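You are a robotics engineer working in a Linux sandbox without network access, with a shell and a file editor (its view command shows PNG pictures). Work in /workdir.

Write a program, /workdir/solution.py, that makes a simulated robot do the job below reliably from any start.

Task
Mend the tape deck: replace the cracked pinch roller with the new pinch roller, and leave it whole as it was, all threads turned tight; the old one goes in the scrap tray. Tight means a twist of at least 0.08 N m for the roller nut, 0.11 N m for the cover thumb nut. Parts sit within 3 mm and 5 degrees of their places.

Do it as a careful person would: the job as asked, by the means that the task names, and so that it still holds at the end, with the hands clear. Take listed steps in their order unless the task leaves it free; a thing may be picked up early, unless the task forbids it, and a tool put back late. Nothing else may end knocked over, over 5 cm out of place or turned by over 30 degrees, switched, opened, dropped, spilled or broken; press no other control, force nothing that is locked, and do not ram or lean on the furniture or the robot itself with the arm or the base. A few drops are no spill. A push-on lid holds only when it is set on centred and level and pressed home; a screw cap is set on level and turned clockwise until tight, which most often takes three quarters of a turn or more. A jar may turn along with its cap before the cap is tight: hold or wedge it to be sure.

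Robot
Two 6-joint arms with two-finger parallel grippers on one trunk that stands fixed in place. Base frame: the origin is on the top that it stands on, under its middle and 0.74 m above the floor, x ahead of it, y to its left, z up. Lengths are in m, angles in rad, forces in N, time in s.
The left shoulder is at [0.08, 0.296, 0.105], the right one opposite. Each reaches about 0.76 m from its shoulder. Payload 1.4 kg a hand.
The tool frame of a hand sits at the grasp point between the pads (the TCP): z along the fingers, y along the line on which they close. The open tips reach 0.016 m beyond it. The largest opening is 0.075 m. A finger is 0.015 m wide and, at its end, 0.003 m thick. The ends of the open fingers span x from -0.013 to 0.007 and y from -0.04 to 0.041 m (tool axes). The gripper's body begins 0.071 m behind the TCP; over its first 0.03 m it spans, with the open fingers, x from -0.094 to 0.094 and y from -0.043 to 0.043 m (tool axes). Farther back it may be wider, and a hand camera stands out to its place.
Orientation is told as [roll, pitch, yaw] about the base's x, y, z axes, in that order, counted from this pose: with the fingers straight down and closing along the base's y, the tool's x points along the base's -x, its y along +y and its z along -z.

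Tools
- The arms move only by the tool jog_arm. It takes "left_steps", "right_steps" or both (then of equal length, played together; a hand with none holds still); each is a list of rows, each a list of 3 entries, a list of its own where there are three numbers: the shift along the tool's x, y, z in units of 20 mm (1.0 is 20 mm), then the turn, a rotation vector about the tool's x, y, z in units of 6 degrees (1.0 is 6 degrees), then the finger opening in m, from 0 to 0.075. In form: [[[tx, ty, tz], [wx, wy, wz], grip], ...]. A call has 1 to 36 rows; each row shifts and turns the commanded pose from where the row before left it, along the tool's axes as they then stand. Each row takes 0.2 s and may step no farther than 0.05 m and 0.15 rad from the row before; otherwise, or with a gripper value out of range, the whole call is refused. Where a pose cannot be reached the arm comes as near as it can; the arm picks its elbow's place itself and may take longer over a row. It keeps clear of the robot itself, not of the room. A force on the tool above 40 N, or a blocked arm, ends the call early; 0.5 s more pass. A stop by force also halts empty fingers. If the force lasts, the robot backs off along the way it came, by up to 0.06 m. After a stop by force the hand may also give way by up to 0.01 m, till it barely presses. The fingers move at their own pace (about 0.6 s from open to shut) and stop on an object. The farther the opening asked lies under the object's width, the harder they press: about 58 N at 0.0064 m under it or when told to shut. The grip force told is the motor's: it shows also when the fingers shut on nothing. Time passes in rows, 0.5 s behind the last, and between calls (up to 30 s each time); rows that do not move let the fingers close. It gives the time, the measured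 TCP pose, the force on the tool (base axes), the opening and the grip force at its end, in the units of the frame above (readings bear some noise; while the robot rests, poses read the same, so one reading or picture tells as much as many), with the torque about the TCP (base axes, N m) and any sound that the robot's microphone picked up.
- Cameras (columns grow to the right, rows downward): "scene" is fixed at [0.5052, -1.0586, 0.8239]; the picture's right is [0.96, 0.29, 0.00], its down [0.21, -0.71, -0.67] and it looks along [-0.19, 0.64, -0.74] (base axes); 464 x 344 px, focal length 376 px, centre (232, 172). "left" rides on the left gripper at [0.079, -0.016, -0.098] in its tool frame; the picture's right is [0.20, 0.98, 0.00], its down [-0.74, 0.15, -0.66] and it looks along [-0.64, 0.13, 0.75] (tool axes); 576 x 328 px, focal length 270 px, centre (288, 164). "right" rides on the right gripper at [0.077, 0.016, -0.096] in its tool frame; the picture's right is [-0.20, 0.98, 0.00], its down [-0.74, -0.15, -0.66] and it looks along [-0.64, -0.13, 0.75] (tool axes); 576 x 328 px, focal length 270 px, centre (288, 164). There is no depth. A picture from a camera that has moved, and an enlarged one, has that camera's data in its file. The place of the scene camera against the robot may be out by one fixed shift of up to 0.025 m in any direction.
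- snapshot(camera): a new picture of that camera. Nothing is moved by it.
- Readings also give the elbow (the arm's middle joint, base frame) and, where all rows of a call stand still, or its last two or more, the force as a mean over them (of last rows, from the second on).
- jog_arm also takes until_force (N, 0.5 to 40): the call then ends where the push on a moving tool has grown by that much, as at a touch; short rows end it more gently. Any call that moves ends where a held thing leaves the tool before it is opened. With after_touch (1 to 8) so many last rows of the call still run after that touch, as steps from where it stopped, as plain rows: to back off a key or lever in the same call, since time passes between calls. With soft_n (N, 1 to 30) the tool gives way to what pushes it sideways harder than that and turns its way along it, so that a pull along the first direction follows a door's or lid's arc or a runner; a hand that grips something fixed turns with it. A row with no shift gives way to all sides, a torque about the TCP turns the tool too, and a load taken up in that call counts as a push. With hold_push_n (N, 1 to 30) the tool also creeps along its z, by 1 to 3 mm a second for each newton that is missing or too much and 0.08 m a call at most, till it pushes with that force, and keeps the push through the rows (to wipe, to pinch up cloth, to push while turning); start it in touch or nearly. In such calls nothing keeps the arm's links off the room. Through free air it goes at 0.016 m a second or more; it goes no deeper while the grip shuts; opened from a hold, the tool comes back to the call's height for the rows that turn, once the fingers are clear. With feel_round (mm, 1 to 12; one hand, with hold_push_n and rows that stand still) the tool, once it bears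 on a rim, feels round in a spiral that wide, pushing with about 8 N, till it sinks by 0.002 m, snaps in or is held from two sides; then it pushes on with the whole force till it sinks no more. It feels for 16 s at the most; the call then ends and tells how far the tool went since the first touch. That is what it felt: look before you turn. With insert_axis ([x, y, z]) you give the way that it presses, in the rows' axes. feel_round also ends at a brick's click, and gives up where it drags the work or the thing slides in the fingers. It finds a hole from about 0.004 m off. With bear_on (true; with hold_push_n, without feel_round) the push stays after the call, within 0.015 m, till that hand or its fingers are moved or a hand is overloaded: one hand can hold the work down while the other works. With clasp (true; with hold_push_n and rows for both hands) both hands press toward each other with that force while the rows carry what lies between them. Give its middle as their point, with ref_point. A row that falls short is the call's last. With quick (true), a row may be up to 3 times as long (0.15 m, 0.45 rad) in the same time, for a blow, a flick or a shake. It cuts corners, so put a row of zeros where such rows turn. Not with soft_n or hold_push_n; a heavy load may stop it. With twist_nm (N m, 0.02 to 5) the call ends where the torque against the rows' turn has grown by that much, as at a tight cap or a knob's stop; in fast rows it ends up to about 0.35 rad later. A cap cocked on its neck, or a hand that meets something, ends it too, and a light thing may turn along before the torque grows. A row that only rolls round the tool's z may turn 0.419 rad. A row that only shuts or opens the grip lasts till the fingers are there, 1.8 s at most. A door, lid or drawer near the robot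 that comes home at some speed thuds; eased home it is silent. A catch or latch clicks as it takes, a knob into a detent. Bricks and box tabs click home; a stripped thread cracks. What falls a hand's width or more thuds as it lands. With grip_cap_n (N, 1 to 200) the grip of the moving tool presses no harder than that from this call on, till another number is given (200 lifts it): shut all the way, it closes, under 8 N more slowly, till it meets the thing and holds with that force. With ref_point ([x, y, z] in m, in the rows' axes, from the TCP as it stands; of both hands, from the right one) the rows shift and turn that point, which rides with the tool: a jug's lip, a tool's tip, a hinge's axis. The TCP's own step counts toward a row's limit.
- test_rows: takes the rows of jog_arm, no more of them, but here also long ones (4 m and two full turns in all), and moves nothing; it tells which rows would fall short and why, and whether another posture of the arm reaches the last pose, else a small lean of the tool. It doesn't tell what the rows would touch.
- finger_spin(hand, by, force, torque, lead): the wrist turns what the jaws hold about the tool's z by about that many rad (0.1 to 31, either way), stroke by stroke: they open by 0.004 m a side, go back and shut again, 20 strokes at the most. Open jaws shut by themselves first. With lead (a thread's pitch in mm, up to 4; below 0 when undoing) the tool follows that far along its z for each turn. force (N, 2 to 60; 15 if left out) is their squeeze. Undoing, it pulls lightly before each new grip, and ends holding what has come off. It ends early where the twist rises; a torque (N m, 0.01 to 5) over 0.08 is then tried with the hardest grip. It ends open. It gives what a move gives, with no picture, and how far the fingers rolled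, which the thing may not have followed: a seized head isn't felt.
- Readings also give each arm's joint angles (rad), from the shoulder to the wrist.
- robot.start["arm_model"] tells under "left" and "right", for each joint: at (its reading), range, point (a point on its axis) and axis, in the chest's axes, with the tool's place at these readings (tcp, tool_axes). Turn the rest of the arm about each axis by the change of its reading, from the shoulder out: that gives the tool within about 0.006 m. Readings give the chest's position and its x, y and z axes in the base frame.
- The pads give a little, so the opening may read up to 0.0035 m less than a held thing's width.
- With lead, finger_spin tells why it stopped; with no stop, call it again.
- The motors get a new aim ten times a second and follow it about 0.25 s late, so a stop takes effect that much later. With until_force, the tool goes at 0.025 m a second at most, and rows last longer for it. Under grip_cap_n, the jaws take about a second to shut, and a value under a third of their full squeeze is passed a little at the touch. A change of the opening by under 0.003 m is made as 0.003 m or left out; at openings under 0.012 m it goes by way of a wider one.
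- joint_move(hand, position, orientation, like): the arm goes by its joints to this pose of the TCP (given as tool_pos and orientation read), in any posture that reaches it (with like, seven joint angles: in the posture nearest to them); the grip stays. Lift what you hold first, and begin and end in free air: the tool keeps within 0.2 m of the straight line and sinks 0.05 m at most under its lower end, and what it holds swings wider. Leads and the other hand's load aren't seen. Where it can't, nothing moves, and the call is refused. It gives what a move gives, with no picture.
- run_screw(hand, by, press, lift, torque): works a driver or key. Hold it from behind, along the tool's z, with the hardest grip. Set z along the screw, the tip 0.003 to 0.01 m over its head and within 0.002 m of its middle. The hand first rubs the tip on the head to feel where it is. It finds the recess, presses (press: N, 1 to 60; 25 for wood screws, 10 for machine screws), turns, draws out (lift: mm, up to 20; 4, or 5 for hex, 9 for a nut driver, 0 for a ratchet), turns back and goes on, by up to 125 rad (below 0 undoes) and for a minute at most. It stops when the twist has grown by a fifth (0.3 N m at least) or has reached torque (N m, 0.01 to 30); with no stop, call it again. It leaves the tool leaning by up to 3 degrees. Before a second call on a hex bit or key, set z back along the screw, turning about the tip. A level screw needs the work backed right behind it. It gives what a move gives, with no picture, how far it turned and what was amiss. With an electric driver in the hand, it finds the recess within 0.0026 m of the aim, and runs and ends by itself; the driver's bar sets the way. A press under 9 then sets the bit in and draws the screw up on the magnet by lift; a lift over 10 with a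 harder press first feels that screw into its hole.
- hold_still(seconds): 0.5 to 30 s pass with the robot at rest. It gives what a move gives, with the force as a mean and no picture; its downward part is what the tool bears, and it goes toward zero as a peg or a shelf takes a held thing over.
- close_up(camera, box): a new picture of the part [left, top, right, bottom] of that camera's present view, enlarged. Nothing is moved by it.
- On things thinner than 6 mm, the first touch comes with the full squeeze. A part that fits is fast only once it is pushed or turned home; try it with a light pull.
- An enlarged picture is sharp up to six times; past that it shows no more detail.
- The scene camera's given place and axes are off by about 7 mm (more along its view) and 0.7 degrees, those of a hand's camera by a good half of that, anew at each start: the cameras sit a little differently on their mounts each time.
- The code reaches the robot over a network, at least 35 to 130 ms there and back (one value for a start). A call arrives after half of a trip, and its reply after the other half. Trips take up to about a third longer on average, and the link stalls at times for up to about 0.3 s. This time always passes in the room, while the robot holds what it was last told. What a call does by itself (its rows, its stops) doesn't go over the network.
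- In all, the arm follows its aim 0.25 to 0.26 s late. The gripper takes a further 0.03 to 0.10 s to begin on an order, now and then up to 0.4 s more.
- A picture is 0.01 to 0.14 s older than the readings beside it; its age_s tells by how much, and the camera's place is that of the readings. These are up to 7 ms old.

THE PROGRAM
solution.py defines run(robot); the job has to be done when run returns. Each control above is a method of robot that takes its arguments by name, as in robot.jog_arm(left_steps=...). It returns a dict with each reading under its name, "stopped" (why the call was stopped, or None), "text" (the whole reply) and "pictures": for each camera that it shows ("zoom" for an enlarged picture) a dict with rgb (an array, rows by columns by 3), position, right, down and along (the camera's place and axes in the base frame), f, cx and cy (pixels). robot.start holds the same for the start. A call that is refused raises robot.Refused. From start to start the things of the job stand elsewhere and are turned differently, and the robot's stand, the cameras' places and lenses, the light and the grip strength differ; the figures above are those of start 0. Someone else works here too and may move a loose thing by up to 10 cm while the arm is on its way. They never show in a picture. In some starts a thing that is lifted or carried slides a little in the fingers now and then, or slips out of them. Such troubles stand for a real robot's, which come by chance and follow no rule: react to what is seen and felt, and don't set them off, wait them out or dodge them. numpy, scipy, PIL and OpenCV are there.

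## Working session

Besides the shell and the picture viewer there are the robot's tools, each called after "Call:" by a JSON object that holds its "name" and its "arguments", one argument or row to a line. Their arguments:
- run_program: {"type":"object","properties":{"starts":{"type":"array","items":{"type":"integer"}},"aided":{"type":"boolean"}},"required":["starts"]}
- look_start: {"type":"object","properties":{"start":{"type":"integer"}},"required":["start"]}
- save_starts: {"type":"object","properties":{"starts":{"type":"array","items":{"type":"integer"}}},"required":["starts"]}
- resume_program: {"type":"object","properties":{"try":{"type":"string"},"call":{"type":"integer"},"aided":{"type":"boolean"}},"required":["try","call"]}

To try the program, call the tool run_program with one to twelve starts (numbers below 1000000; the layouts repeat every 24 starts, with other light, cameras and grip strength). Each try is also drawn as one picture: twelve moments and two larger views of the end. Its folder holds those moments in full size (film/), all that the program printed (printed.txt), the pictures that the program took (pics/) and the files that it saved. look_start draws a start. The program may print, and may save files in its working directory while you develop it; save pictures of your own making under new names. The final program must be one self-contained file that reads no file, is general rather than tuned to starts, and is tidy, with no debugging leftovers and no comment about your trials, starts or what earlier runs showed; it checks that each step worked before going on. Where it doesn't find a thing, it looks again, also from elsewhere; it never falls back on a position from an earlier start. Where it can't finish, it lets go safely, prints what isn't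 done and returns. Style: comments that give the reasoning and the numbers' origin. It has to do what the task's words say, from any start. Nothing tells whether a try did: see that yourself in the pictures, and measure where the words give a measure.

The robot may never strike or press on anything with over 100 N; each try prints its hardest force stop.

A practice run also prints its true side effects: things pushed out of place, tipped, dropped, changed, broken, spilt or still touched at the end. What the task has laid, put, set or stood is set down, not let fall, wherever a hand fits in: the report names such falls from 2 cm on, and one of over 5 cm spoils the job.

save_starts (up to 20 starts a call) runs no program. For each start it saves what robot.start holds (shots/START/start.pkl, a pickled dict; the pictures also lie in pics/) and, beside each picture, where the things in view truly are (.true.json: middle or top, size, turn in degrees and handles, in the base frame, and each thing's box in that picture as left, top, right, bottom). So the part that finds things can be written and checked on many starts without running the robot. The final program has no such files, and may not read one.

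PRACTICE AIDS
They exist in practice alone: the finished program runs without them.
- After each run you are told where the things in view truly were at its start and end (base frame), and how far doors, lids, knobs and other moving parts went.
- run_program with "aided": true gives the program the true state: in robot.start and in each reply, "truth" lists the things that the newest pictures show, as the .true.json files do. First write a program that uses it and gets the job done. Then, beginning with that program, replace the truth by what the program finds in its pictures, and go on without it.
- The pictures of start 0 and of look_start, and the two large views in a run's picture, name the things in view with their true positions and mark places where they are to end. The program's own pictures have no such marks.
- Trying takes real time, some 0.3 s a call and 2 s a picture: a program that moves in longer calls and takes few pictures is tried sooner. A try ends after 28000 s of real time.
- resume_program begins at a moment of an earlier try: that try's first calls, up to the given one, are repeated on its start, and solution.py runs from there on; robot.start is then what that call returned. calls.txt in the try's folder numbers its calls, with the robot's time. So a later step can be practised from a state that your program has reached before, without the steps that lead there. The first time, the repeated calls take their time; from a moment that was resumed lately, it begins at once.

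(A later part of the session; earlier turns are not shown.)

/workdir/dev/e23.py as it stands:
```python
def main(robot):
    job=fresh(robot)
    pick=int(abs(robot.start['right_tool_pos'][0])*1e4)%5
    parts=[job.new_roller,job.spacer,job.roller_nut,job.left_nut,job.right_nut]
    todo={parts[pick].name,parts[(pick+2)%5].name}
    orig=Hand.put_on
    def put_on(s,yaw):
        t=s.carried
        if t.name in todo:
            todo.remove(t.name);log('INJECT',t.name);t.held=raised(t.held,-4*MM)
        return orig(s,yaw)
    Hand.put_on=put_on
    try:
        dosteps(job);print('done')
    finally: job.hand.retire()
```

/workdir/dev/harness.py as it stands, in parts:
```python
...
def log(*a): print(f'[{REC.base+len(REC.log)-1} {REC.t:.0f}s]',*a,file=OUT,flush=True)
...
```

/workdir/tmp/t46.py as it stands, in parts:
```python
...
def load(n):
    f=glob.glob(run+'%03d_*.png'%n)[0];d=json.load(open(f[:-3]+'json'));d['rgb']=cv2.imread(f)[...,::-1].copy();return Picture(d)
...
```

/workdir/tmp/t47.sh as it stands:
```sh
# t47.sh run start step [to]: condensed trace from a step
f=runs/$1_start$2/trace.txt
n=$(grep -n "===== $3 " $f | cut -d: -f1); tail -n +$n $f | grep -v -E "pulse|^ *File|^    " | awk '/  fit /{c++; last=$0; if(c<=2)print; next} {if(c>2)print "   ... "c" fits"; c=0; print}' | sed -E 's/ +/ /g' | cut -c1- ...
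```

```bash
cd /workdir && cat src/50_eyes.py && dev/build.sh dev/e23.py
```

```text
# ---------------------------------------------------------------- the hand camera

def anywhere(_points):
    return True


class Eyes:
    """Finds the hand's true pose over the deck, and the loose things, in the hand camera's pictures."""
    ANYHOW = np.repeat([3 * MM, 10 * DEG], 3)       # how far a guess may be out for a thing that lies askew
    PERCHES = np.arange(77, 102, 8) * MM            # heights at which a ring may lodge among the heads and posts

    def __init__(self, robot, arm, cover, rings):
        self.robot, self.arm, self.cover, self.rings = robot, arm, cover, rings
        # The pose of the tool in the camera's axes: as told at first, then as the fingers show.
        self.tool_view = inverse(Picture(robot.start['pictures']['right']).camera) @ read_pose(robot.start)
        self.picture = None

    def snapshot(self, camera='right'):
        return Picture(self.robot.snapshot(camera=camera)['pictures'][camera])

    def close_up(self, view, point, zoom):
        half = self.picture.size / zoom / 2
        middle = np.clip(self.picture.project(view, point), half, self.picture.size - half)
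        corners = np.round(np.r_[middle - half, middle + half]).astype(int).tolist()
        return Picture(self.robot.close_up(camera='right', box=corners)['pictures']['zoom'])

    def view(self):
        return self.tool_view @ inverse(self.arm.pose())

    def hand_mask(self, picture):
        return picture.mask(self.tool_view, hand_solids(self.arm.opening))

    def pose_of(self, thing):
        return thing.place if thing.held is None else self.arm.pose() @ thing.held

    def solids(self, but=None):
        return [apply(self.pose_of(thing), thing.solid) for thing in (self.cover, *self.rings)
                if thing is not but and self.pose_of(thing) is not None]

    def fit_fingers(self):
        """The camera sits up to 12 mm and half a degree off its told place; the fingers show where."""
        self.picture = self.snapshot()
        samples, pose = finger_outline(self.arm.opening), self.tool_view
        for picture, reaches in ((self.picture, (16, 10, 6, 4, 2)), (self.close_up(pose, (0, 0, 0), 2.6), (5, 3, 2))):
            fit = Fit(picture, np.eye(4), pose, lambda view: samples[picture.shows(view, samples[:, :3])],
                      [6 * MM] * 3 + [0.25 * DEG] * 3, reaches)
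            pose = fit.pose
        log('fingers %.2f' % fit.share, inverse(pose)[:3, 3] / MM)  # DEV
        if fit.share > 0.7:
            self.tool_view = pose
        return fit.share > 0.7

    def track(self, spread, reaches):
        """Fits the deck in the picture, from the arm's idea of its pose. Gives the fit and the true pose."""
        picture, tool = self.picture, self.arm.pose()
        hand_mask, solids = self.hand_mask(picture), FIXTURES + self.solids()
        # The deck is fitted as a body that turns about the place of the fingertips.
        pivot = frame(tool[:3, 3])

        def outline(pivot_view):
            deck_view = pivot_view @ inverse(pivot)
            samples = deck_outline(inverse(deck_view)[:3, 3])
            samples = samples[picture.shows(deck_view, samples[:, :3], hand_mask | picture.mask(deck_view, solids))]
            samples[:, :3] -= pivot[:3, 3]
            return samples

        fit = Fit(picture, self.view(), pivot, outline, np.repeat(spread, 3), reaches)
        return fit, pivot @ inverse(fit.pose) @ tool

    def look(self, refit=False):
        """Takes a picture and corrects the arm's idea of its pose by what it shows of the deck."""
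        self.picture = self.snapshot()
        fit, tool = self.track((2 * MM, 0.6 * DEG), (6, 4, 2.5, 1.5))
        log('  look %.2f %d' % (fit.share, fit.count), difference(tool, self.arm.pose())[:3] / MM, (difference(tool, self.arm.pose())[3:] / DEG).round(1))  # DEV
        good = fit.share > 0.7 and fit.count > 20
        if good:
            self.arm.learn(tool, refit and fit.count > 70)
        return good

    def catch_deck(self, tries, least_count):
        """The same from a rough idea, by fits from guesses ever farther off. At first the wrist's
        joints are out by up to 6 degrees, and the scene camera's idea of the deck by up to 70 mm."""
        arm, chance, share, seen = self.arm, np.random.default_rng(0), 0, None
        self.picture, correction = self.snapshot(), arm.correction
        for k in range(tries):
            reach = min(20 + 0.3 * k, 90) * MM
            arm.correction = correction + chance.uniform(-1, 1, 6) * [reach, reach, 0, *[3 * DEG] * 3] * (k > 0)
            fit, tool = self.track((20 * MM, 5 * DEG), (16, 14, 10, 8, 6, 4, 2.5, 1.5))
            arm.correction = correction
            if fit.share > share and fit.count > least_count:
                share, seen = fit.share, tool
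            # A wrong fit finds up to two thirds of the edges, and one that is 3 mm out up to 0.8:
            # so for a while a better one is hoped for.
            if share > max(0.9 - 0.004 * k, 0.78):
                log('  caught %d %.2f %d' % (k, share, fit.count), difference(seen, arm.pose())[:3] / MM, (difference(seen, arm.pose())[3:] / DEG).round(1))  # DEV
                arm.learn(seen, True)
                return True
        log('  missed %.2f' % share)  # DEV
        return False

    def enlarge(self, thing, view):
        """A close-up of the latest picture on a thing, unless it is big in it anyway."""
        zoom = np.min(self.picture.size / (np.ptp(self.picture.project(view, thing.face[:, :3]), axis=0) + 30))
        return self.close_up(view, (0, 0, thing.height), min(zoom, 3.5)) if zoom > 1.5 else self.picture

    def fit(self, thing, world, guess, spread, picture=None):
        """Fits a thing in a close-up; world is the view of its pose's frame."""
        picture = picture or self.enlarge(thing, world @ guess)
        hidden = self.hand_mask(picture)

        def outline(view):
            samples = thing.outline(inverse(view)[:3, 3], spread is self.ANYHOW)
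            return samples[picture.shows(view, samples[:, :3], hidden)]

        pixel = np.linalg.norm(apply(world @ guess, (0, 0, 0))) / picture.focal
        reaches = np.maximum(np.array([3, 2, 1.2, 0.8, 0.8]) * MM / pixel, 2)
        fit = Fit(picture, world, guess, outline, spread, reaches, least_contrast=5)
        # A wrong fit finds under a third of the edges; on a shiny nut a right one may find only half.
        fit.picture, fit.good = picture, fit.share > 0.45 and fit.count > 0.3 * len(thing.face)
        log('  fit', thing.name, '%.2f %d/%d' % (fit.share, fit.count, len(thing.face)), fit.pose[:3, 3] / MM, 'd', difference(fit.pose, guess)[:3] / MM, (difference(fit.pose, guess)[3:] / DEG).round(1), 'tilt %.0f' % (tilt_of(fit.pose) / DEG) if spread is self.ANYHOW else '')  # DEV
        return fit

    def best_fit(self, thing, guesses, spread):
        picture = self.enlarge(thing, self.view() @ guesses[0])
        fits = [self.fit(thing, self.view(), guess, spread, picture) for guess in guesses]
        return max(fits, key=lambda fit: fit.count)

    def measure(self, thing, *guesses, least_share=0):
        """Refines where a thing stands, from the best of the guesses; tells whether it is there."""
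        # Heights on the deck are known; the table's is known less well, so far from the deck.
        rise = 0.2 * MM if guesses[0][2, 3] > 0.05 else 3 * MM
        spread = self.ANYHOW if thing.askew else [3 * MM, 3 * MM, rise, 0.05 * DEG, 0.05 * DEG, 3 * DEG]
        fit = self.best_fit(thing, guesses, spread)
        good = fit.good and fit.share > least_share
        if good:
            thing.place = fit.pose
        return good

    def gauge(self, thing, heights):
        """Finds how high a thing sits on its pin, near one of the heights; tells whether it is there."""
        yaw = 0 if thing is self.cover else heading(thing.place)
        guesses = [level((*thing.home[:2], height), yaw) for height in heights]
        fit = self.best_fit(thing, guesses, [0.4 * MM, 0.4 * MM, 3 * MM, 1e-3, 1e-3, 1 * DEG])
        good = fit.good and np.linalg.norm(fit.pose[:2, 3] - thing.home[:2]) < 2 * MM
        if good:
            thing.place = fit.pose
        return good

    def measure_held(self, thing):
        """Checks how a thing sits in the fingers, and takes it in if it has slid."""
        fit = self.fit(thing, self.tool_view, thing.held, [2 * MM, 2 * MM, 0.2 * MM, 0.1 * DEG, 0.1 * DEG, 2 * DEG])
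        # Between flat pads it can only shift along them, mostly downwards, and pivot about the closing line.
        spread, picture = [1 * MM, 0.5 * MM, 4 * MM, 0.3 * DEG, 4 * DEG, 1 * DEG], fit.picture
        if not fit.good or np.linalg.norm(difference(fit.pose, thing.held)[:3]) > 0.6 * MM:
            slid = self.fit(thing, self.tool_view, thing.held, spread, picture)
            fit = slid if slid.count > 0.9 * fit.count else fit
        if not fit.good:
            guesses = [nudged(thing.held, np.array([0, 0, slide * MM, 0, pivot * DEG, 0]))
                       for slide, pivot in product(range(-4, 21, 4), range(-24, 25, 8))]
            fits = [self.fit(thing, self.tool_view, guess, spread, picture) for guess in guesses]
            # A small ring is mistaken more easily than the cover, half of which may lie in the hand's shadow.
            sure = [far for far in fits if far.share > (0.48 if thing is self.cover else 0.6)]
            fit = max([fit, *sure], key=lambda fit: fit.count)
        if fit.good:
            thing.held = fit.pose
        return fit.good

    def screened(self, thing):
        """Whether the cover stands between the camera and a ring."""
        cover, eye = Solid(self.cover.corners()), inverse(self.view())[:3, 3]
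        ray = np.linspace(apply(thing.place, thing.middle), eye)
        return thing is not self.cover and min(cover.beyond(point[None]) for point in ray) < thing.radius() / 2

    def floors(self, points, thing):
        """The height on which a thing would stand at each point; -1 where something else stands."""
        x, y = np.abs(points[..., 0]) / MM, points[..., 1] / MM
        floors = np.select([np.hypot(x - 88, y - 138) < 43, (x < 181) & (y > -46) & (y < 221), (x < 330) & (y > 250)],
                           [REEL_TOP * MM, DECK_TOP * MM, -1], 0)
        if thing is not self.cover:
            inside = np.all(np.abs(apply(inverse(self.cover.place), points)[..., :2]) < [0.086, 0.028], axis=-1)
            floors[inside] = self.cover.top()[2]
            for solid in (*KNOBS, *self.solids(but=thing)[1:]):
                near = np.linalg.norm(points[..., :2] - solid[:, :2].mean(0), axis=-1) < 0.018
                floors[near & (floors < solid[:, 2].max())] = -1
        return floors

    def storeys(self):
        return 0, DECK_TOP * MM, REEL_TOP * MM, self.cover.top()[2]

    def search(self, thing, centre, reach, allowed=anywhere):
        """Looks for a thing that stands at centre's height; gives the score and the pose."""
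        view, hidden = self.view(), self.hand_mask(self.picture)
        if centre[2] < 0.05:
            hidden |= self.picture.mask(view, [DECK_SOLID])
        size = np.abs(thing.face[:, :2]).max()
        top = TopView(self.picture, view, centre + [0, 0, thing.height], reach + size, 1 * MM, hidden)
        free = (np.linalg.norm((top.points - centre)[..., :2], axis=2) < reach) & allowed(top.points)
        score, pose = top.find(thing.face, thing.yaws, free)
        log('  search', thing.name, '%.2f' % score, pose[:3, 3] / MM)  # DEV
        # Both ends of the cover look alike: it is taken to lie nearly the way it did.
        yaw = 0 if thing.place is None else heading(thing.place)
        if len(thing.yaws) > 1:
            yaw += wrapped(2 * (heading(pose) - yaw)) / 2
        return score, level(pose[:3, 3] - [0, 0, thing.height], yaw)

    def search_floors(self, thing, middle):
        """The score and the pose of the best find on each floor, the best first."""
        finds = [self.search(thing, np.r_[middle, height], 0.26, lambda points: self.floors(points, thing) == height)
                 for height in self.storeys()]
        return sorted(finds, key=lambda find: -find[0])

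    def rummage(self, thing, ways, picture, hidden, spot, reach, cell, allowed=anywhere):
        """The score and the pose for each of the ways in which a fallen thing may lie near a level pose."""
        centre = apply(spot, (0, 0, 0.7 * thing.height))
        top = TopView(picture, self.view(), centre, reach + thing.radius() + 0.018, cell, hidden)
        free = top.seen & (np.abs(top.points - centre).max(axis=2) <= reach) & allowed(top.points)
        poses = [spot @ way for way in ways] if free.any() else []
        return [top.find_body(thing.outline(apply(inverse(pose), top.eye), True), pose, free) for pose in poses]

    def suspects(self, ring, middle):
        """The likeliest spots in the picture at which a ring lies, however it does. It is sought patch
        by patch, for its look changes across the picture."""
        view, ways, finds = self.view(), list(ring.lying(propped=False)), []
        solids = (DECK_SOLID, *KNOBS, *self.solids(but=ring))
        for height in (*self.storeys(), *self.PERCHES):
            floor = height if height in self.storeys() else DECK_TOP * MM

            def allowed(points):
                among_heads = np.all(np.abs(points[..., :2]) < [0.08, 0.037], axis=2)
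                return (self.floors(points, ring) == floor) & (among_heads | (height == floor))

            taller = [solid for solid in solids if solid[:, 2].max() > floor + 3 * MM]
            hidden = self.hand_mask(self.picture) | self.picture.mask(view, taller, margin=1)
            for step in product(np.linspace(-0.15, 0.15, 11), repeat=2):
                if np.hypot(*step) < 0.16:
                    spot = level((*(middle + step), height))
                    patch = self.rummage(ring, ways, self.picture, hidden, spot, 0.015, 1 * MM, allowed)
                    score, pose = max(patch, key=lambda find: find[0], default=(0, None))
                    if score > 0.5:     # a ring that shows well scores 0.6 to 0.9
                        finds.append((score, level((*apply(pose, ring.middle)[:2], height))))
        log('  suspects', [('%.2f' % score, spot[:3, 3] / MM) for score, spot in sorted(finds, key=lambda find: -find[0])[:6]])  # DEV
        return [spot for _, spot in sorted(finds, key=lambda find: -find[0])[:4]]

    def nearer(self, pose, height):
        """The pose moved up by the height, along the line of sight."""
        ray = inverse(self.view())[:3, 3] - pose[:3, 3]
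        return frame(ray * height / ray[2]) @ pose

    def examine(self, thing, spots):
        """Finds how a fallen thing lies near one of the spots; tells whether it is there."""
        picture = self.enlarge(thing, self.view() @ spots[len(spots) // 2])
        hidden, ways, cell = self.hand_mask(picture), list(thing.lying(propped=True)), 0.005 * thing.radius() ** 0.5
        finds = [find for spot in spots for find in self.rummage(thing, ways, picture, hidden, spot, 8 * MM, cell)]
        finds.sort(key=lambda find: -find[0])
        fits = [self.fit(thing, self.view(), pose, self.ANYHOW, picture) for _, pose in finds[:12 + 2 * len(spots)]]
        # With so much freedom, a wrong fit finds up to 0.6 of the edges, and more on another ring.
        others = [Solid(corners) for corners in (*KNOBS, *self.solids(but=thing))]
        fits = [fit for fit in fits if fit.share > 0.65 and fit.count > 0.6 * len(thing.face)
                and all(other.beyond(apply(fit.pose, [thing.middle])) > 1 * MM for other in others)]
        if not fits:
            return False
        pose = max(fits, key=lambda fit: fit.count * fit.share).pose
        x, y, z = pose[:3, 3]
        floor, = self.floors(pose[None, :3, 3], thing)
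        even = tilt_of(pose) * thing.radius() < 2.2 * MM        # a standing ring seems to tilt by up to 6 degrees
        thing.place, thing.askew = level((x, y, floor), heading(pose)), False
        if thing.overhangs_pin(pose):
            stands = even and self.gauge(thing, thing.pin_heights())
        else:
            stands = even and abs(z - floor) < 5 * MM
        if not stands:
            thing.place, thing.askew = pose, True
        log('  EXAMINED', thing.name, 'askew' if thing.askew else 'stands', apply(pose, thing.middle) / MM, 'tilt %.0f' % (tilt_of(pose) / DEG))  # DEV
        return True

    def search_tray(self, centre, reach):
        """The score and the pose of a red oblong on the table: up to 1 for its inside and 1 for around it."""
        view = self.view()
        hidden = self.hand_mask(self.picture) | self.picture.mask(view, [DECK_SOLID, *self.solids()])
        top = TopView(self.picture, view, np.r_[centre[:2], 0.014], reach + 0.09, 3 * MM, hidden)
        # Its red is over 1.8 times its green in any light; the table's is under 1.3 times.
        red = np.where(top.colour[..., 0] > 1.55 * top.colour[..., 1], 1.0, -1.0)[..., None] * top.seen[..., None]

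        def score_map(pose):
            return (top.scores(red, apply(pose, TRAY_INSIDE), np.ones((len(TRAY_INSIDE), 1)))
                    - top.scores(red, apply(pose, TRAY_AROUND), np.ones((len(TRAY_AROUND), 1))))

        near = np.linalg.norm(top.points[..., :2] - centre[:2], axis=2) < reach
        score, pose = top.best(score_map, np.arange(0, 180, 6) * DEG, near)
        log('  tray %.2f' % score, pose[:3, 3] / MM, '%.0f' % (heading(pose) / DEG))  # DEV
        return score, raised(pose, TRAY_FLOOR - pose[2, 3])
built
```

Call:
{"name": "run_program", "arguments": {
  "starts": [111,114,96,100,106,217,225,226],
  "aided": true
}}

```text
start 111: the program ran to its end; ended at 1285 s after 739 calls; force stops 0; side effects: none; picture: runs/037_start111/film.png
truly, at the start (base frame, m): new pinch roller middle [0.087, -0.086, 0.007], turned 1.0 degrees; head cover middle [0.298, -0.38, 0.09], turned -45.0 degrees; cover thumb nut middle [0.249, -0.331, 0.116], turned -45.0 degrees; cover thumb nut middle [0.348, -0.43, 0.116], turned -65.0 degrees; deck scrap top [0.502, -0.628, 0.004], turned -48.0 degrees; tape deck middle [0.361, -0.318, 0.062], turned -45.0 degrees; scrap tray middle [0.502, -0.628, 0.013], turned -48.0 degrees
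truly, at the end (base frame, m): head cover middle [0.297, -0.38, 0.089], turned -45.0 degrees; cover thumb nut middle [0.249, -0.331, 0.116], turned -39.0 degrees; cover thumb nut middle [0.348, -0.43, 0.116], turned -128.0 degrees; cracked pinch roller middle [0.498, -0.631, 0.011], turned -16.0 degrees; deck scrap top [0.502, -0.628, 0.004], turned -48.0 degrees; tape deck middle [0.361, -0.318, 0.062], turned -45.0 degrees; scrap tray middle [0.502, -0.628, 0.013], turned -48.0 degrees; leaflet middle [0.587, -0.135, 0.133], turned -41.0 degrees
done

start 114: the program ran to its end; ended at 1222 s after 716 calls; force stops 0; side effects: none; picture: runs/037_start114/film.png
truly, at the start (base frame, m): new pinch roller middle [0.241, -0.08, 0.007], turned 98.0 degrees; head cover middle [0.298, -0.38, 0.09], turned -45.0 degrees; cover thumb nut middle [0.249, -0.331, 0.116], turned -45.0 degrees; cover thumb nut middle [0.348, -0.43, 0.116], turned -45.0 degrees; deck scrap top [0.614, -0.542, 0.004], turned -39.0 degrees; tape deck middle [0.361, -0.318, 0.062], turned -45.0 degrees
truly, at the end (base frame, m): head cover middle [0.297, -0.38, 0.089], turned -45.0 degrees; cover thumb nut middle [0.249, -0.331, 0.116], turned -35.0 degrees; cover thumb nut middle [0.348, -0.43, 0.116], turned -107.0 degrees; cracked pinch roller middle [0.615, -0.547, 0.011], turned 4.0 degrees; deck scrap top [0.612, -0.545, 0.004], turned -39.0 degrees; tape deck middle [0.361, -0.318, 0.062], turned -45.0 degrees; scrap tray middle [0.612, -0.545, 0.013], turned -39.0 degrees; leaflet middle [0.664, -0.152, 0.133], turned -46.0 degrees
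done

start 96: the program ran to its end; ended at 1369 s after 799 calls; force stops 0; side effects: none; picture: runs/037_start96/film.png
truly, at the start (base frame, m): new pinch roller middle [0.117, -0.137, 0.007], turned -136.0 degrees; head cover middle [0.297, -0.382, 0.09], turned -46.0 degrees; cover thumb nut middle [0.248, -0.332, 0.116], turned -46.0 degrees; cover thumb nut middle [0.346, -0.432, 0.117], turned 67.0 degrees; deck scrap top [0.442, -0.64, 0.004], turned -82.0 degrees; tape deck middle [0.36, -0.321, 0.062], turned -46.0 degrees; scrap tray middle [0.442, -0.64, 0.013], turned -82.0 degrees; leaflet middle [0.55, -0.099, 0.133], turned -43.0 degrees
truly, at the end (base frame, m): head cover middle [0.296, -0.381, 0.089], turned -46.0 degrees; cover thumb nut middle [0.248, -0.332, 0.116], turned -36.0 degrees; cover thumb nut middle [0.345, -0.432, 0.116], turned 123.0 degrees; cracked pinch roller middle [0.441, -0.637, 0.011], turned -22.0 degrees; deck scrap top [0.442, -0.64, 0.004], turned -82.0 degrees; tape deck middle [0.36, -0.321, 0.062], turned -46.0 degrees; scrap tray middle [0.442, -0.64, 0.013], turned -82.0 degrees; leaflet middle [0.55, -0.099, 0.133], turned -43.0 degrees
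done

start 100: the program ran to its end; ended at 1802 s after 623 calls; force stops 0; side effects: none; picture: runs/037_start100/film.png
truly, at the start (base frame, m): new pinch roller middle [0.172, -0.109, 0.007], turned -103.0 degrees; head cover middle [0.297, -0.382, 0.09], turned -45.0 degrees; cover thumb nut middle [0.248, -0.332, 0.116], turned -45.0 degrees; cover thumb nut middle [0.347, -0.432, 0.117], turned 15.0 degrees; deck scrap top [0.571, -0.492, 0.004], turned -47.0 degrees; tape deck middle [0.36, -0.32, 0.062], turned -45.0 degrees; scrap tray middle [0.571, -0.492, 0.013], turned -47.0 degrees
truly, at the end (base frame, m): new pinch roller middle [0.309, -0.399, 0.08], turned -119.0 degrees; nylon spacer middle [0.309, -0.399, 0.09], turned -90.0 degrees; head cover middle [0.383, -0.253, 0.106], turned -27.0 degrees; roller nut middle [0.309, -0.399, 0.099], turned -31.0 degrees; cover thumb nut middle [0.299, -0.282, 0.075], turned -2.0 degrees; cover thumb nut middle [0.389, -0.383, 0.075], turned -30.0 degrees; cracked pinch roller middle [0.564, -0.501, 0.011], turned 136.0 degrees; deck scrap top [0.57, -0.49, 0.004], turned -47.0 degrees; tape deck middle [0.36, -0.32, 0.062], turned -45.0 degrees; leaflet middle [0.558, -0.144, 0.133], turned -45.0 degrees
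EXC <run_path>.Failure: the head cover was not found

start 106: the program ran to its end; ended at 1221 s after 720 calls; force stops 0; side effects: none; picture: runs/037_start106/film.png
truly, at the start (base frame, m): new pinch roller middle [0.132, -0.087, 0.007], turned 5.0 degrees; head cover middle [0.298, -0.38, 0.09], turned -45.0 degrees; cover thumb nut middle [0.249, -0.331, 0.116], turned -45.0 degrees; cover thumb nut middle [0.348, -0.43, 0.116], turned -65.0 degrees; deck scrap top [0.567, -0.568, 0.004], turned -22.0 degrees; tape deck middle [0.361, -0.318, 0.062], turned -45.0 degrees; leaflet middle [0.521, -0.026, 0.133], turned -46.0 degrees; scrap tray middle [0.567, -0.568, 0.013], turned -22.0 degrees
truly, at the end (base frame, m): head cover middle [0.298, -0.381, 0.089], turned -45.0 degrees; cover thumb nut middle [0.249, -0.331, 0.116], turned -37.0 degrees; cover thumb nut middle [0.348, -0.43, 0.116], turned -151.0 degrees; cracked pinch roller middle [0.569, -0.561, 0.011], turned -4.0 degrees; deck scrap top [0.567, -0.569, 0.004], turned -22.0 degrees; tape deck middle [0.361, -0.318, 0.062], turned -45.0 degrees; scrap tray middle [0.567, -0.569, 0.013], turned -22.0 degrees; leaflet middle [0.521, -0.026, 0.133], turned -46.0 degrees
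done

start 217: the program ran to its end; ended at 1294 s after 755 calls; force stops 0; side effects: none; picture: runs/037_start217/film.png
truly, at the start (base frame, m): new pinch roller middle [0.157, -0.18, 0.007], turned -26.0 degrees; head cover middle [0.298, -0.38, 0.09], turned -45.0 degrees; cover thumb nut middle [0.249, -0.331, 0.116], turned -45.0 degrees; cover thumb nut middle [0.348, -0.43, 0.117], turned -16.0 degrees; deck scrap top [0.493, -0.567, 0.004], turned -54.0 degrees; tape deck middle [0.361, -0.318, 0.062], turned -45.0 degrees; scrap tray middle [0.493, -0.567, 0.013], turned -54.0 degrees
truly, at the end (base frame, m): head cover middle [0.299, -0.38, 0.089], turned -45.0 degrees; cover thumb nut middle [0.249, -0.331, 0.116], turned -37.0 degrees; cover thumb nut middle [0.348, -0.43, 0.116], turned -129.0 degrees; cracked pinch roller middle [0.487, -0.572, 0.011], turned 128.0 degrees; deck scrap top [0.493, -0.567, 0.004], turned -54.0 degrees; tape deck middle [0.361, -0.318, 0.062], turned -45.0 degrees; scrap tray middle [0.493, -0.567, 0.013], turned -54.0 degrees; leaflet middle [0.633, -0.158, 0.133], turned -51.0 degrees
done

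start 225: the program ran to its end; ended at 1230 s after 698 calls; force stops 0; side effects: none; picture: runs/037_start225/film.png
truly, at the start (base frame, m): new pinch roller middle [0.243, -0.057, 0.007], turned 58.0 degrees; head cover middle [0.298, -0.381, 0.09], turned -45.0 degrees; cover thumb nut middle [0.249, -0.331, 0.116], turned -45.0 degrees; cover thumb nut middle [0.348, -0.43, 0.117], turned 10.0 degrees; deck scrap top [0.585, -0.599, 0.004], turned -35.0 degrees; tape deck middle [0.361, -0.318, 0.062], turned -45.0 degrees; scrap tray middle [0.585, -0.599, 0.013], turned -35.0 degrees
truly, at the end (base frame, m): head cover middle [0.298, -0.381, 0.089], turned -44.0 degrees; cover thumb nut middle [0.249, -0.331, 0.116], turned -34.0 degrees; cover thumb nut middle [0.348, -0.43, 0.116], turned -74.0 degrees; cracked pinch roller middle [0.584, -0.596, 0.011], turned -10.0 degrees; deck scrap top [0.586, -0.599, 0.004], turned -35.0 degrees; tape deck middle [0.361, -0.318, 0.062], turned -45.0 degrees; scrap tray middle [0.586, -0.599, 0.013], turned -35.0 degrees; leaflet middle [0.657, -0.193, 0.133], turned -50.0 degrees
done

start 226: the program ran to its end; ended at 1241 s after 735 calls; force stops 0; side effects: none; picture: runs/037_start226/film.png
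truly, at the start (base frame, m): new pinch roller middle [0.132, -0.087, 0.007], turned 5.0 degrees; head cover middle [0.296, -0.383, 0.09], turned -46.0 degrees; cover thumb nut middle [0.247, -0.333, 0.116], turned -46.0 degrees; cover thumb nut middle [0.344, -0.434, 0.117], turned 14.0 degrees; deck scrap top [0.567, -0.568, 0.004], turned -22.0 degrees; tape deck middle [0.359, -0.322, 0.062], turned -46.0 degrees; leaflet middle [0.521, -0.026, 0.133], turned -46.0 degrees; scrap tray middle [0.567, -0.568, 0.013], turned -22.0 degrees
truly, at the end (base frame, m): head cover middle [0.295, -0.384, 0.089], turned -46.0 degrees; cover thumb nut middle [0.247, -0.333, 0.116], turned -37.0 degrees; cover thumb nut middle [0.344, -0.434, 0.116], turned -66.0 degrees; cracked pinch roller middle [0.562, -0.561, 0.011], turned -4.0 degrees; deck scrap top [0.563, -0.568, 0.004], turned -22.0 degrees; tape deck middle [0.359, -0.322, 0.062], turned -46.0 degrees; scrap tray middle [0.563, -0.568, 0.013], turned -22.0 degrees; leaflet middle [0.521, -0.026, 0.133], turned -46.0 degrees
done
```

```bash
cd /workdir && grep -c -E "SLID|LOST|MISS" runs/037_start*/trace.txt; bash tmp/t47.sh 037 100 11 | head -90
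```

```text
runs/037_start100/trace.txt:4
runs/037_start106/trace.txt:4
runs/037_start111/trace.txt:3
runs/037_start114/trace.txt:7
runs/037_start217/trace.txt:5
runs/037_start225/trace.txt:3
runs/037_start226/trace.txt:4
runs/037_start96/trace.txt:2
[479 811s] ===== 11 put on the cover
[483 816s] look 0.89 157 [1. 0.2 0.5] [-0.5 -0.3 0.2]
[483 816s] search head cover 0.81 [ 0.1 132.2 109. ]
[483 816s] fit head cover 0.97 162/174 [ 0.1 132.1 67.9] d [ 0. -0.1 -0.1] [-0. 0. 0.3] 
[483 816s] fit head cover 0.97 162/174 [ 0.1 132.1 67.9] d [ 0. -0.1 -0.1] [-0. 0. 0.1] 
[485 820s] look 0.99 96 [ 0.7 -0.5 -0.3] [ 0. -0.1 -0.3]
[486 821s] at head cover err [-0.4 -0.3 0.5] yaw 90.0 tilt [-0. 0.4] F -0.4 0.4 0.1 M -0.02 0.0 -0.03 w 71.4 0.1
[488 823s] look 0.97 111 [-0.1 -0.1 0.2] [ 0. 0. -0.]
[488 823s] fit head cover 0.90 96/174 [ -0.1 132.3 67.8] d [-0.1 0.2 -0.1] [-0. 0. -0.1] 
[488 823s] holds p [ -0. 131.6 90.6] yaw 90.0 tilt [-0. 0.2] F 2.0 -0.3 0.8 M 0.02 0.13 -0.04 w 55.7 21.1 held [-0.7 0. 22.8]
[490 828s] !! jog_arm {'stopped': 'stopped in row 10 (right hand): the held thing left the tool; the commanded pose is now the measured one'}
[490 828s] LOST , in travel
<run_path>.Lost: the head cover is lost

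[490 828s] HUNT head cover
[494 834s] look 0.87 195 [-0.7 0.6 -0.2] [0.5 0.2 0.1]
[495 834s] fit head cover 0.11 17/174 [ 0.2 0.5 68.3] d [ 0. 0.1 -0.7] [-0. 0. -0.3] 
[495 834s] fit head cover 0.12 18/174 [ 0.1 0.4 73.8] d [-0.1 0. 0.1] [-0. 0. -0.5] 
 ... 24 fits
[499 841s] look 0.53 83 [ 0.3 -0.6 0.3] [-0.7 -0.4 -0.1]
[499 841s] search head cover 0.25 [ -36.1 -168.2 41. ]
[499 841s] search head cover 0.38 [-15.1 99.8 109.5]
[499 841s] search head cover 0.22 [-61.1 104.8 114.5]
[499 841s] search head cover -1.00 [-376.1 -338.2 231.5]
[499 841s] fit head cover 0.07 12/174 [ 6.7 89.6 76.5] d [-0.2 -0.6 -0. ] [-2.6 -3.1 -0.9] tilt 40
[499 841s] fit head cover 0.08 12/174 [-1.1 84.7 90.8] d [-0.2 -0.8 2.2] [-0.4 0.6 0.6] tilt 36
 ... 20 fits
[502 871s] look 0.89 252 [ 1.6 -1.2 -0.2] [-0.2 -0.2 -0.2]
[502 871s] search head cover 0.20 [ 93.7 -169.6 41. ]
[502 871s] search head cover 0.37 [-22.3 -25.6 109.5]
[502 871s] search head cover 0.20 [-90.3 178.4 114.5]
[502 871s] search head cover -1.00 [-391.3 -304.6 231.5]
[502 871s] fit head cover 0.12 18/174 [-23.2 -7.7 89.1] d [ 0.2 -0.3 0.5] [-2. 4.2 1.9] tilt 33
[502 871s] fit head cover 0.11 15/174 [-34.4 -6.1 99.8] d [0.9 2.2 0.6] [ 3. -0.8 2.7] tilt 36
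 ... 20 fits
[505 902s] look 0.85 142 [-1.7 1.6 0.3] [0.3 0.2 0.2]
[505 902s] search head cover 0.31 [258.9 138. 41. ]
[505 902s] search head cover 0.41 [-12.1 81. 109.5]
[505 902s] search head cover 0.23 [-102.1 98. 114.5]
[505 902s] search head cover -1.00 [-285.1 -316. 231.5]
[505 902s] fit head cover 0.88 111/174 [-3.4 76. 69.7] d [ 1.9 1.8 -0.1] [-3.3 -4.7 0.8] tilt 21
[505 902s] fit head cover 0.97 117/174 [ 4.6 64.3 81.4] d [ 0.6 1.3 -0.5] [-4.3 -5.9 0.3] tilt 22
 ... 20 fits
[505 902s] EXAMINED head cover askew [ 0.7 68. 92.8] tilt 22
[508 933s] look 0.81 167 [ 0.8 -1.5 0.3] [-0.4 -0.2 -0.4]
[508 933s] fit head cover 0.96 128/174 [ 5.1 64.6 80.8] d [ 0.8 -0.1 -0.1] [ 0.3 -0.8 0.1] tilt 23
[510 937s] look 0.86 105 [-0.3 0.5 -0. ] [0.2 0.1 0.3]
[511 938s] at head cover err [ 0.1 -0.4 0.5] yaw 43.1 tilt [ 1.9 -1.8] F -0.1 0.0 0.2 M 0.04 0.0 -0.02 w 71.2 0.2
[513 941s] LOST nt call last):
<run_path>.Lost: the head cover is lost

[513 941s] HUNT head cover
[516 944s] look 0.87 233 [-0.1 -0.3 -0.1] [ 0.2 0.1 -0.1]
[517 944s] fit head cover 0.10 16/174 [ 0.1 0.4 68.3] d [-0.1 0. -0.7] [-0. 0. -0.2] 
[517 944s] fit head cover 0.19 29/174 [ 0.3 0.2 73.8] d [ 0.1 -0.2 0.1] [ 0. -0. -0.5] 
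 ... 24 fits
[521 951s] look 0.92 213 [ 1. -0.5 -0.4] [-0.3 -0.3 -0.1]
[521 951s] search head cover 0.20 [ 90.7 -128.6 41. ]
[521 951s] search head cover 0.38 [-21.3 -25.6 109.5]
[521 951s] search head cover 0.20 [-97.3 113.4 114.5]
[521 951s] search head cover -1.00 [-391.3 -304.6 160.6]
[521 951s] fit head cover 0.17 26/174 [-32.3 -7.3 99.9] d [0.9 0.9 0.7] [-1. 1.6 0.3] tilt 32
[521 951s] fit head cover 0.13 20/174 [-27.3 -6.1 101.7] d [1.3 0.8 1.1] [0.4 5.7 1.9] tilt 34
 ... 20 fits
[524 980s] look 0.56 86 [ 1. -0.5 0. ] [-0.3 -0.1 0. ]
[524 980s] search head cover 0.20 [140. 249.7 41. ]
[524 980s] search head cover 0.50 [-29. 158.7 109.5]
[524 980s] search head cover 0.49 [-60. 146.7 114.5]
[524 980s] search head cover -1.00 [-367. -227.3 160.6]
[524 980s] fit head cover 0.25 41/174 [-51.3 140.9 83. ] d [-2.8 3.7 -0.1] [7.4 4.1 1.1] tilt 17
[524 980s] fit head cover 0.25 44/174 [-42.2 147.8 70.9] d [ 1. -4. 1.2] [-5.1 -3.1 2.1] tilt 14
 ... 20 fits
[527 1008s] look 0.74 171 [-1.5 1.7 0.2] [0.3 0.3 0.2]
[527 1008s] search head cover 0.30 [257.9 138. 41. ]
[527 1008s] search head cover 0.30 [-15.1 -19. 109.5]
[527 1008s] search head cover 0.23 [-87.1 96. 114.5]
[527 1008s] search head cover -1.00 [-285.1 -316. 160.6]
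[527 1008s] fit head cover 0.21 26/174 [-23.6 -33.1 93.8] d [ 1.6 -1.1 -1.3] [-2.9 -7. -2.1] tilt 19
[527 1008s] fit head cover 0.17 23/174 [-22.7 -26.2 83.7] d [0.4 1. 1.5] [ 0.1 -2.9 -1.2] tilt 15
 ... 20 fits
[530 1037s] look 0.65 83 [ 1.1 -1.5 0.2] [-0.6 -0.4 -0.2]
[530 1037s] search head cover 0.26 [ -37.1 -168.2 41. ]
[530 1037s] search head cover 0.35 [-29.1 131.8 109.5]
[530 1037s] search head cover 0.38 [-58.1 119.8 114.5]
[530 1037s] search head cover -1.00 [-376.1 -338.2 160.6]
[530 1037s] fit head cover 0.29 34/174 [-78.1 108.3 84.8] d [-0.9 -0.4 -1.9] [ 0.4 -2.9 0.8] tilt 11
[530 1037s] fit head cover 0.31 39/174 [-67.9 110.7 86.1] d [0.4 0.2 0.3] [ 0.5 -1.7 1.5] tilt 5
 ... 20 fits
[533 1066s] look 0.93 195 [ 0.7 -1.5 -0.5] [-0.1 -0.2 -0.2]
[533 1066s] search head cover 0.10 [-208.6 -69.7 41. ]
```

View /workdir/runs/037_start100/film.png

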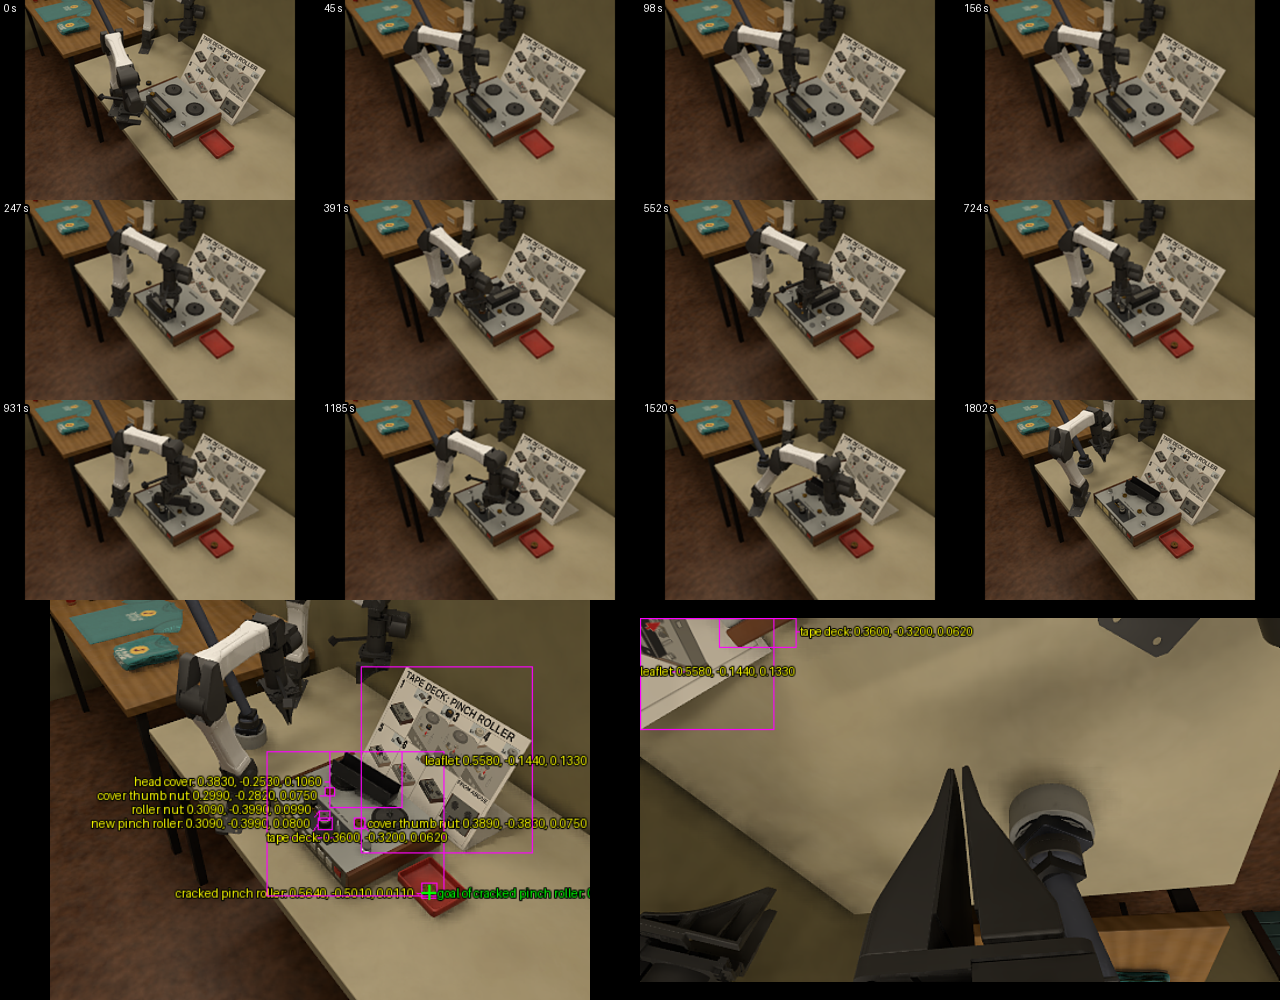

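```bash
cd /workdir && cat tmp/t45.py; sed -n '/^\[505/,/^\[516/p' runs/037_start100/trace.txt | grep -v "  fit" | cut -c1-220; python3 - <<'E'
import pickle
L=pickle.load(open('runs/037_start100/log.pkl','rb'))
for i in range(486,530):
    n,k,r=L[i]
    t=[(t['centre'],t['yaw'],t['tilt']) for t in r.get('truth',[]) if 'head cover' in t['name']]
    print(i,n,r.get('time'),r.get('right_width'),r.get('right_ft_force'),t,r.get('stopped'), r.get('sound'))
E
```

```text
"""t45.py run start a b out [kind] : the program's pictures a..b"""
import sys,glob,cv2,numpy as np
num=lambda f:int(f.split('/')[-1].split('_')[0])
kind=sys.argv[6] if len(sys.argv)>6 else ''
fs=[f for f in sorted(glob.glob(f'runs/{sys.argv[1]}_start{sys.argv[2]}/pics/*{kind}.png'),key=num) if int(sys.argv[3])<=num(f)<=int(sys.argv[4])]
ims=[]
for f in fs[:36]:
    im=cv2.resize((255*(cv2.imread(f)/255)**.7).astype(np.uint8),(300,171),interpolation=cv2.INTER_AREA);cv2.putText(im,f.split('/')[-1][:-4],(4,15),0,.5,(0,255,0),1);ims.append(im)
while len(ims)%6: ims.append(0*ims[0])
cv2.imwrite(sys.argv[5],np.vstack([np.hstack(ims[i:i+6]) for i in range(0,len(ims),6)]));print(len(fs))
[505 902s]   look 0.85 142 [-1.7  1.6  0.3] [0.3 0.2 0.2]
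[505 902s]   search head cover 0.31 [258.9 138.   41. ]
[505 902s]   search head cover 0.41 [-12.1  81.  109.5]
[505 902s]   search head cover 0.23 [-102.1   98.   114.5]
[505 902s]   search head cover -1.00 [-285.1 -316.   231.5]
[505 902s]   EXAMINED head cover askew [ 0.7 68.  92.8] tilt 22
[508 933s]   look 0.81 167 [ 0.8 -1.5  0.3] [-0.4 -0.2 -0.4]
[510 937s]   look 0.86 105 [-0.3  0.5 -0. ] [0.2 0.1 0.3]
[511 938s]     pulse [ 0.6 -3.2 -0.8 -0.6] [ 3.6  6.3 17.3 -0. ] [ 1.7  7.  19.4 -0.2] [1.35, 1.43, 1.5, 1.5]
[511 938s] at head cover err [ 0.1 -0.4  0.5] yaw 43.1 tilt [ 1.9 -1.8] F -0.1 0.0 0.2 M 0.04 0.0 -0.02 w 71.2 0.2
[513 941s] LOST nt call last):
  File "solution.py", line 1644, in shift
    self.take(thing)
    ~~~~~~~~~^^^^^^^
  File "solution.py", line 1447, in take
    self.close_on(thing)
    ~~~~~~~~~~~~~^^^^^^^
  File "solution.py", line 1435, in close_on
    self.check_grip(thing)
    ~~~~~~~~~~~~~~~^^^^^^^
  File "solution.py", line 1440, in check_grip
    raise Lost(f'the {thing.name} is lost')
<run_path>.Lost: the head cover is lost

[513 941s] HUNT head cover
[516 944s]   look 0.87 233 [-0.1 -0.3 -0.1] [ 0.2  0.1 -0.1]
486 jog_arm 821.3 0.0714 [-0.4, 0.4, 0.1] [([0.392, -0.29, 0.089], 45.0, 0)] None None
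487 jog_arm 823.0 0.0557 [2.0, -0.3, 0.8] [([0.391, -0.289, 0.089], 45.0, 0)] None None
488 snapshot None None None [([0.391, -0.289, 0.089], 45.0, 0)] None None
489 jog_arm 825.3 0.0557 [0.1, -0.5, -0.9] [([0.389, -0.29, 0.167], 45.0, 2)] None None
490 jog_arm 827.8 0.0403 [2.3, -0.9, 0.8] [([0.346, -0.333, 0.101], -3.0, 23)] stopped in row 10 (right hand): the held thing left the tool; the commanded pose is now the measured one None
491 jog_arm 830.7 0.0009 [-0.1, -0.9, 0.1] [([0.346, -0.333, 0.101], -3.0, 23)] None None
492 jog_arm 832.8 0.075 [-0.2, 0.6, -0.2] [([0.346, -0.333, 0.101], -3.0, 23)] None None
493 jog_arm 834.2 0.075 [-0.3, -0.2, 0.2] [([0.346, -0.333, 0.101], -3.0, 23)] None None
494 snapshot None None None [([0.346, -0.333, 0.101], -3.0, 23)] None None
495 close_up None None None [([0.346, -0.333, 0.101], -3.0, 23)] None None
496 close_up None None None [([0.346, -0.333, 0.101], -3.0, 23)] None None
497 test_rows None None None [([0.346, -0.333, 0.101], -3.0, 23)] None None
498 jog_arm 841.2 0.0279 [1.0, -0.8, 1.1] [([0.346, -0.333, 0.101], -3.0, 23)] None None
499 snapshot None None None [([0.346, -0.333, 0.101], -3.0, 23)] None None
500 test_rows None None None [([0.346, -0.333, 0.101], -3.0, 23)] None None
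501 jog_arm 871.4 0.0055 [0.1, -0.2, -1.0] [([0.346, -0.333, 0.101], -3.0, 23)] None None
502 snapshot None None None [([0.346, -0.333, 0.101], -3.0, 23)] None None
503 test_rows None None None [([0.346, -0.333, 0.101], -3.0, 23)] None None
504 jog_arm 901.5 0.0055 [0.9, -0.1, -0.1] [([0.346, -0.333, 0.101], -3.0, 23)] None None
505 snapshot None None None [([0.346, -0.333, 0.101], -3.0, 23)] None None
506 jog_arm 931.5 0.0055 [0.3, 0.3, -0.2] [([0.346, -0.333, 0.101], -3.0, 23)] None None
507 jog_arm 933.2 0.0712 [1.1, 0.0, 0.3] [([0.346, -0.333, 0.101], -3.0, 23)] None None
508 snapshot None None None [([0.346, -0.333, 0.101], -3.0, 23)] None None
509 jog_arm 936.8 0.0712 [-0.3, 0.1, 0.8] [([0.348, -0.32, 0.106], -4.0, 84)] None None
510 snapshot None None None [([0.348, -0.32, 0.106], -4.0, 84)] None None
511 jog_arm 937.9 0.0712 [-0.1, 0.0, 0.2] [([0.347, -0.323, 0.106], -7.0, 86)] None None
512 jog_arm 940.0 0.0393 [-0.6, 4.2, 0.0] [([0.347, -0.321, 0.108], -7.0, 89)] None None
513 jog_arm 941.0 0.0711 [0.6, 0.5, -0.5] [([0.348, -0.32, 0.107], -6.0, 90)] None None
514 jog_arm 942.7 0.0711 [-0.5, 0.3, 1.1] [([0.348, -0.32, 0.107], -6.0, 90)] None None
515 jog_arm 944.5 0.075 [0.2, -0.6, 0.7] [([0.347, -0.32, 0.107], -6.0, 90)] None None
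516 snapshot None None None [([0.347, -0.32, 0.107], -6.0, 90)] None None
517 close_up None None None [([0.347, -0.32, 0.107], -6.0, 90)] None None
518 close_up None None None [([0.347, -0.32, 0.107], -6.0, 90)] None None
519 test_rows None None None [([0.347, -0.32, 0.107], -6.0, 90)] None None
520 jog_arm 950.8 0.0429 [0.0, 0.3, 0.1] [([0.345, -0.31, 0.107], -19.0, 90)] None None
521 snapshot None None None [([0.345, -0.31, 0.107], -19.0, 90)] None None
522 test_rows None None None [([0.345, -0.31, 0.107], -19.0, 90)] None None
523 jog_arm 980.2 0.004 [-1.3, 0.6, 0.2] [([0.384, -0.254, 0.106], -26.0, 167)] None None
524 snapshot None None None [([0.384, -0.254, 0.106], -26.0, 167)] None None
525 test_rows None None None [([0.384, -0.254, 0.106], -26.0, 167)] None None
526 jog_arm 1007.6 0.004 [2.0, -0.4, 0.3] [([0.384, -0.254, 0.106], -26.0, 167)] None None
527 snapshot None None None [([0.384, -0.254, 0.106], -26.0, 167)] None None
528 test_rows None None None [([0.384, -0.254, 0.106], -26.0, 167)] None None
529 jog_arm 1037.3 0.004 [0.2, 0.0, -0.8] [([0.384, -0.254, 0.106], -26.0, 167)] None None
```

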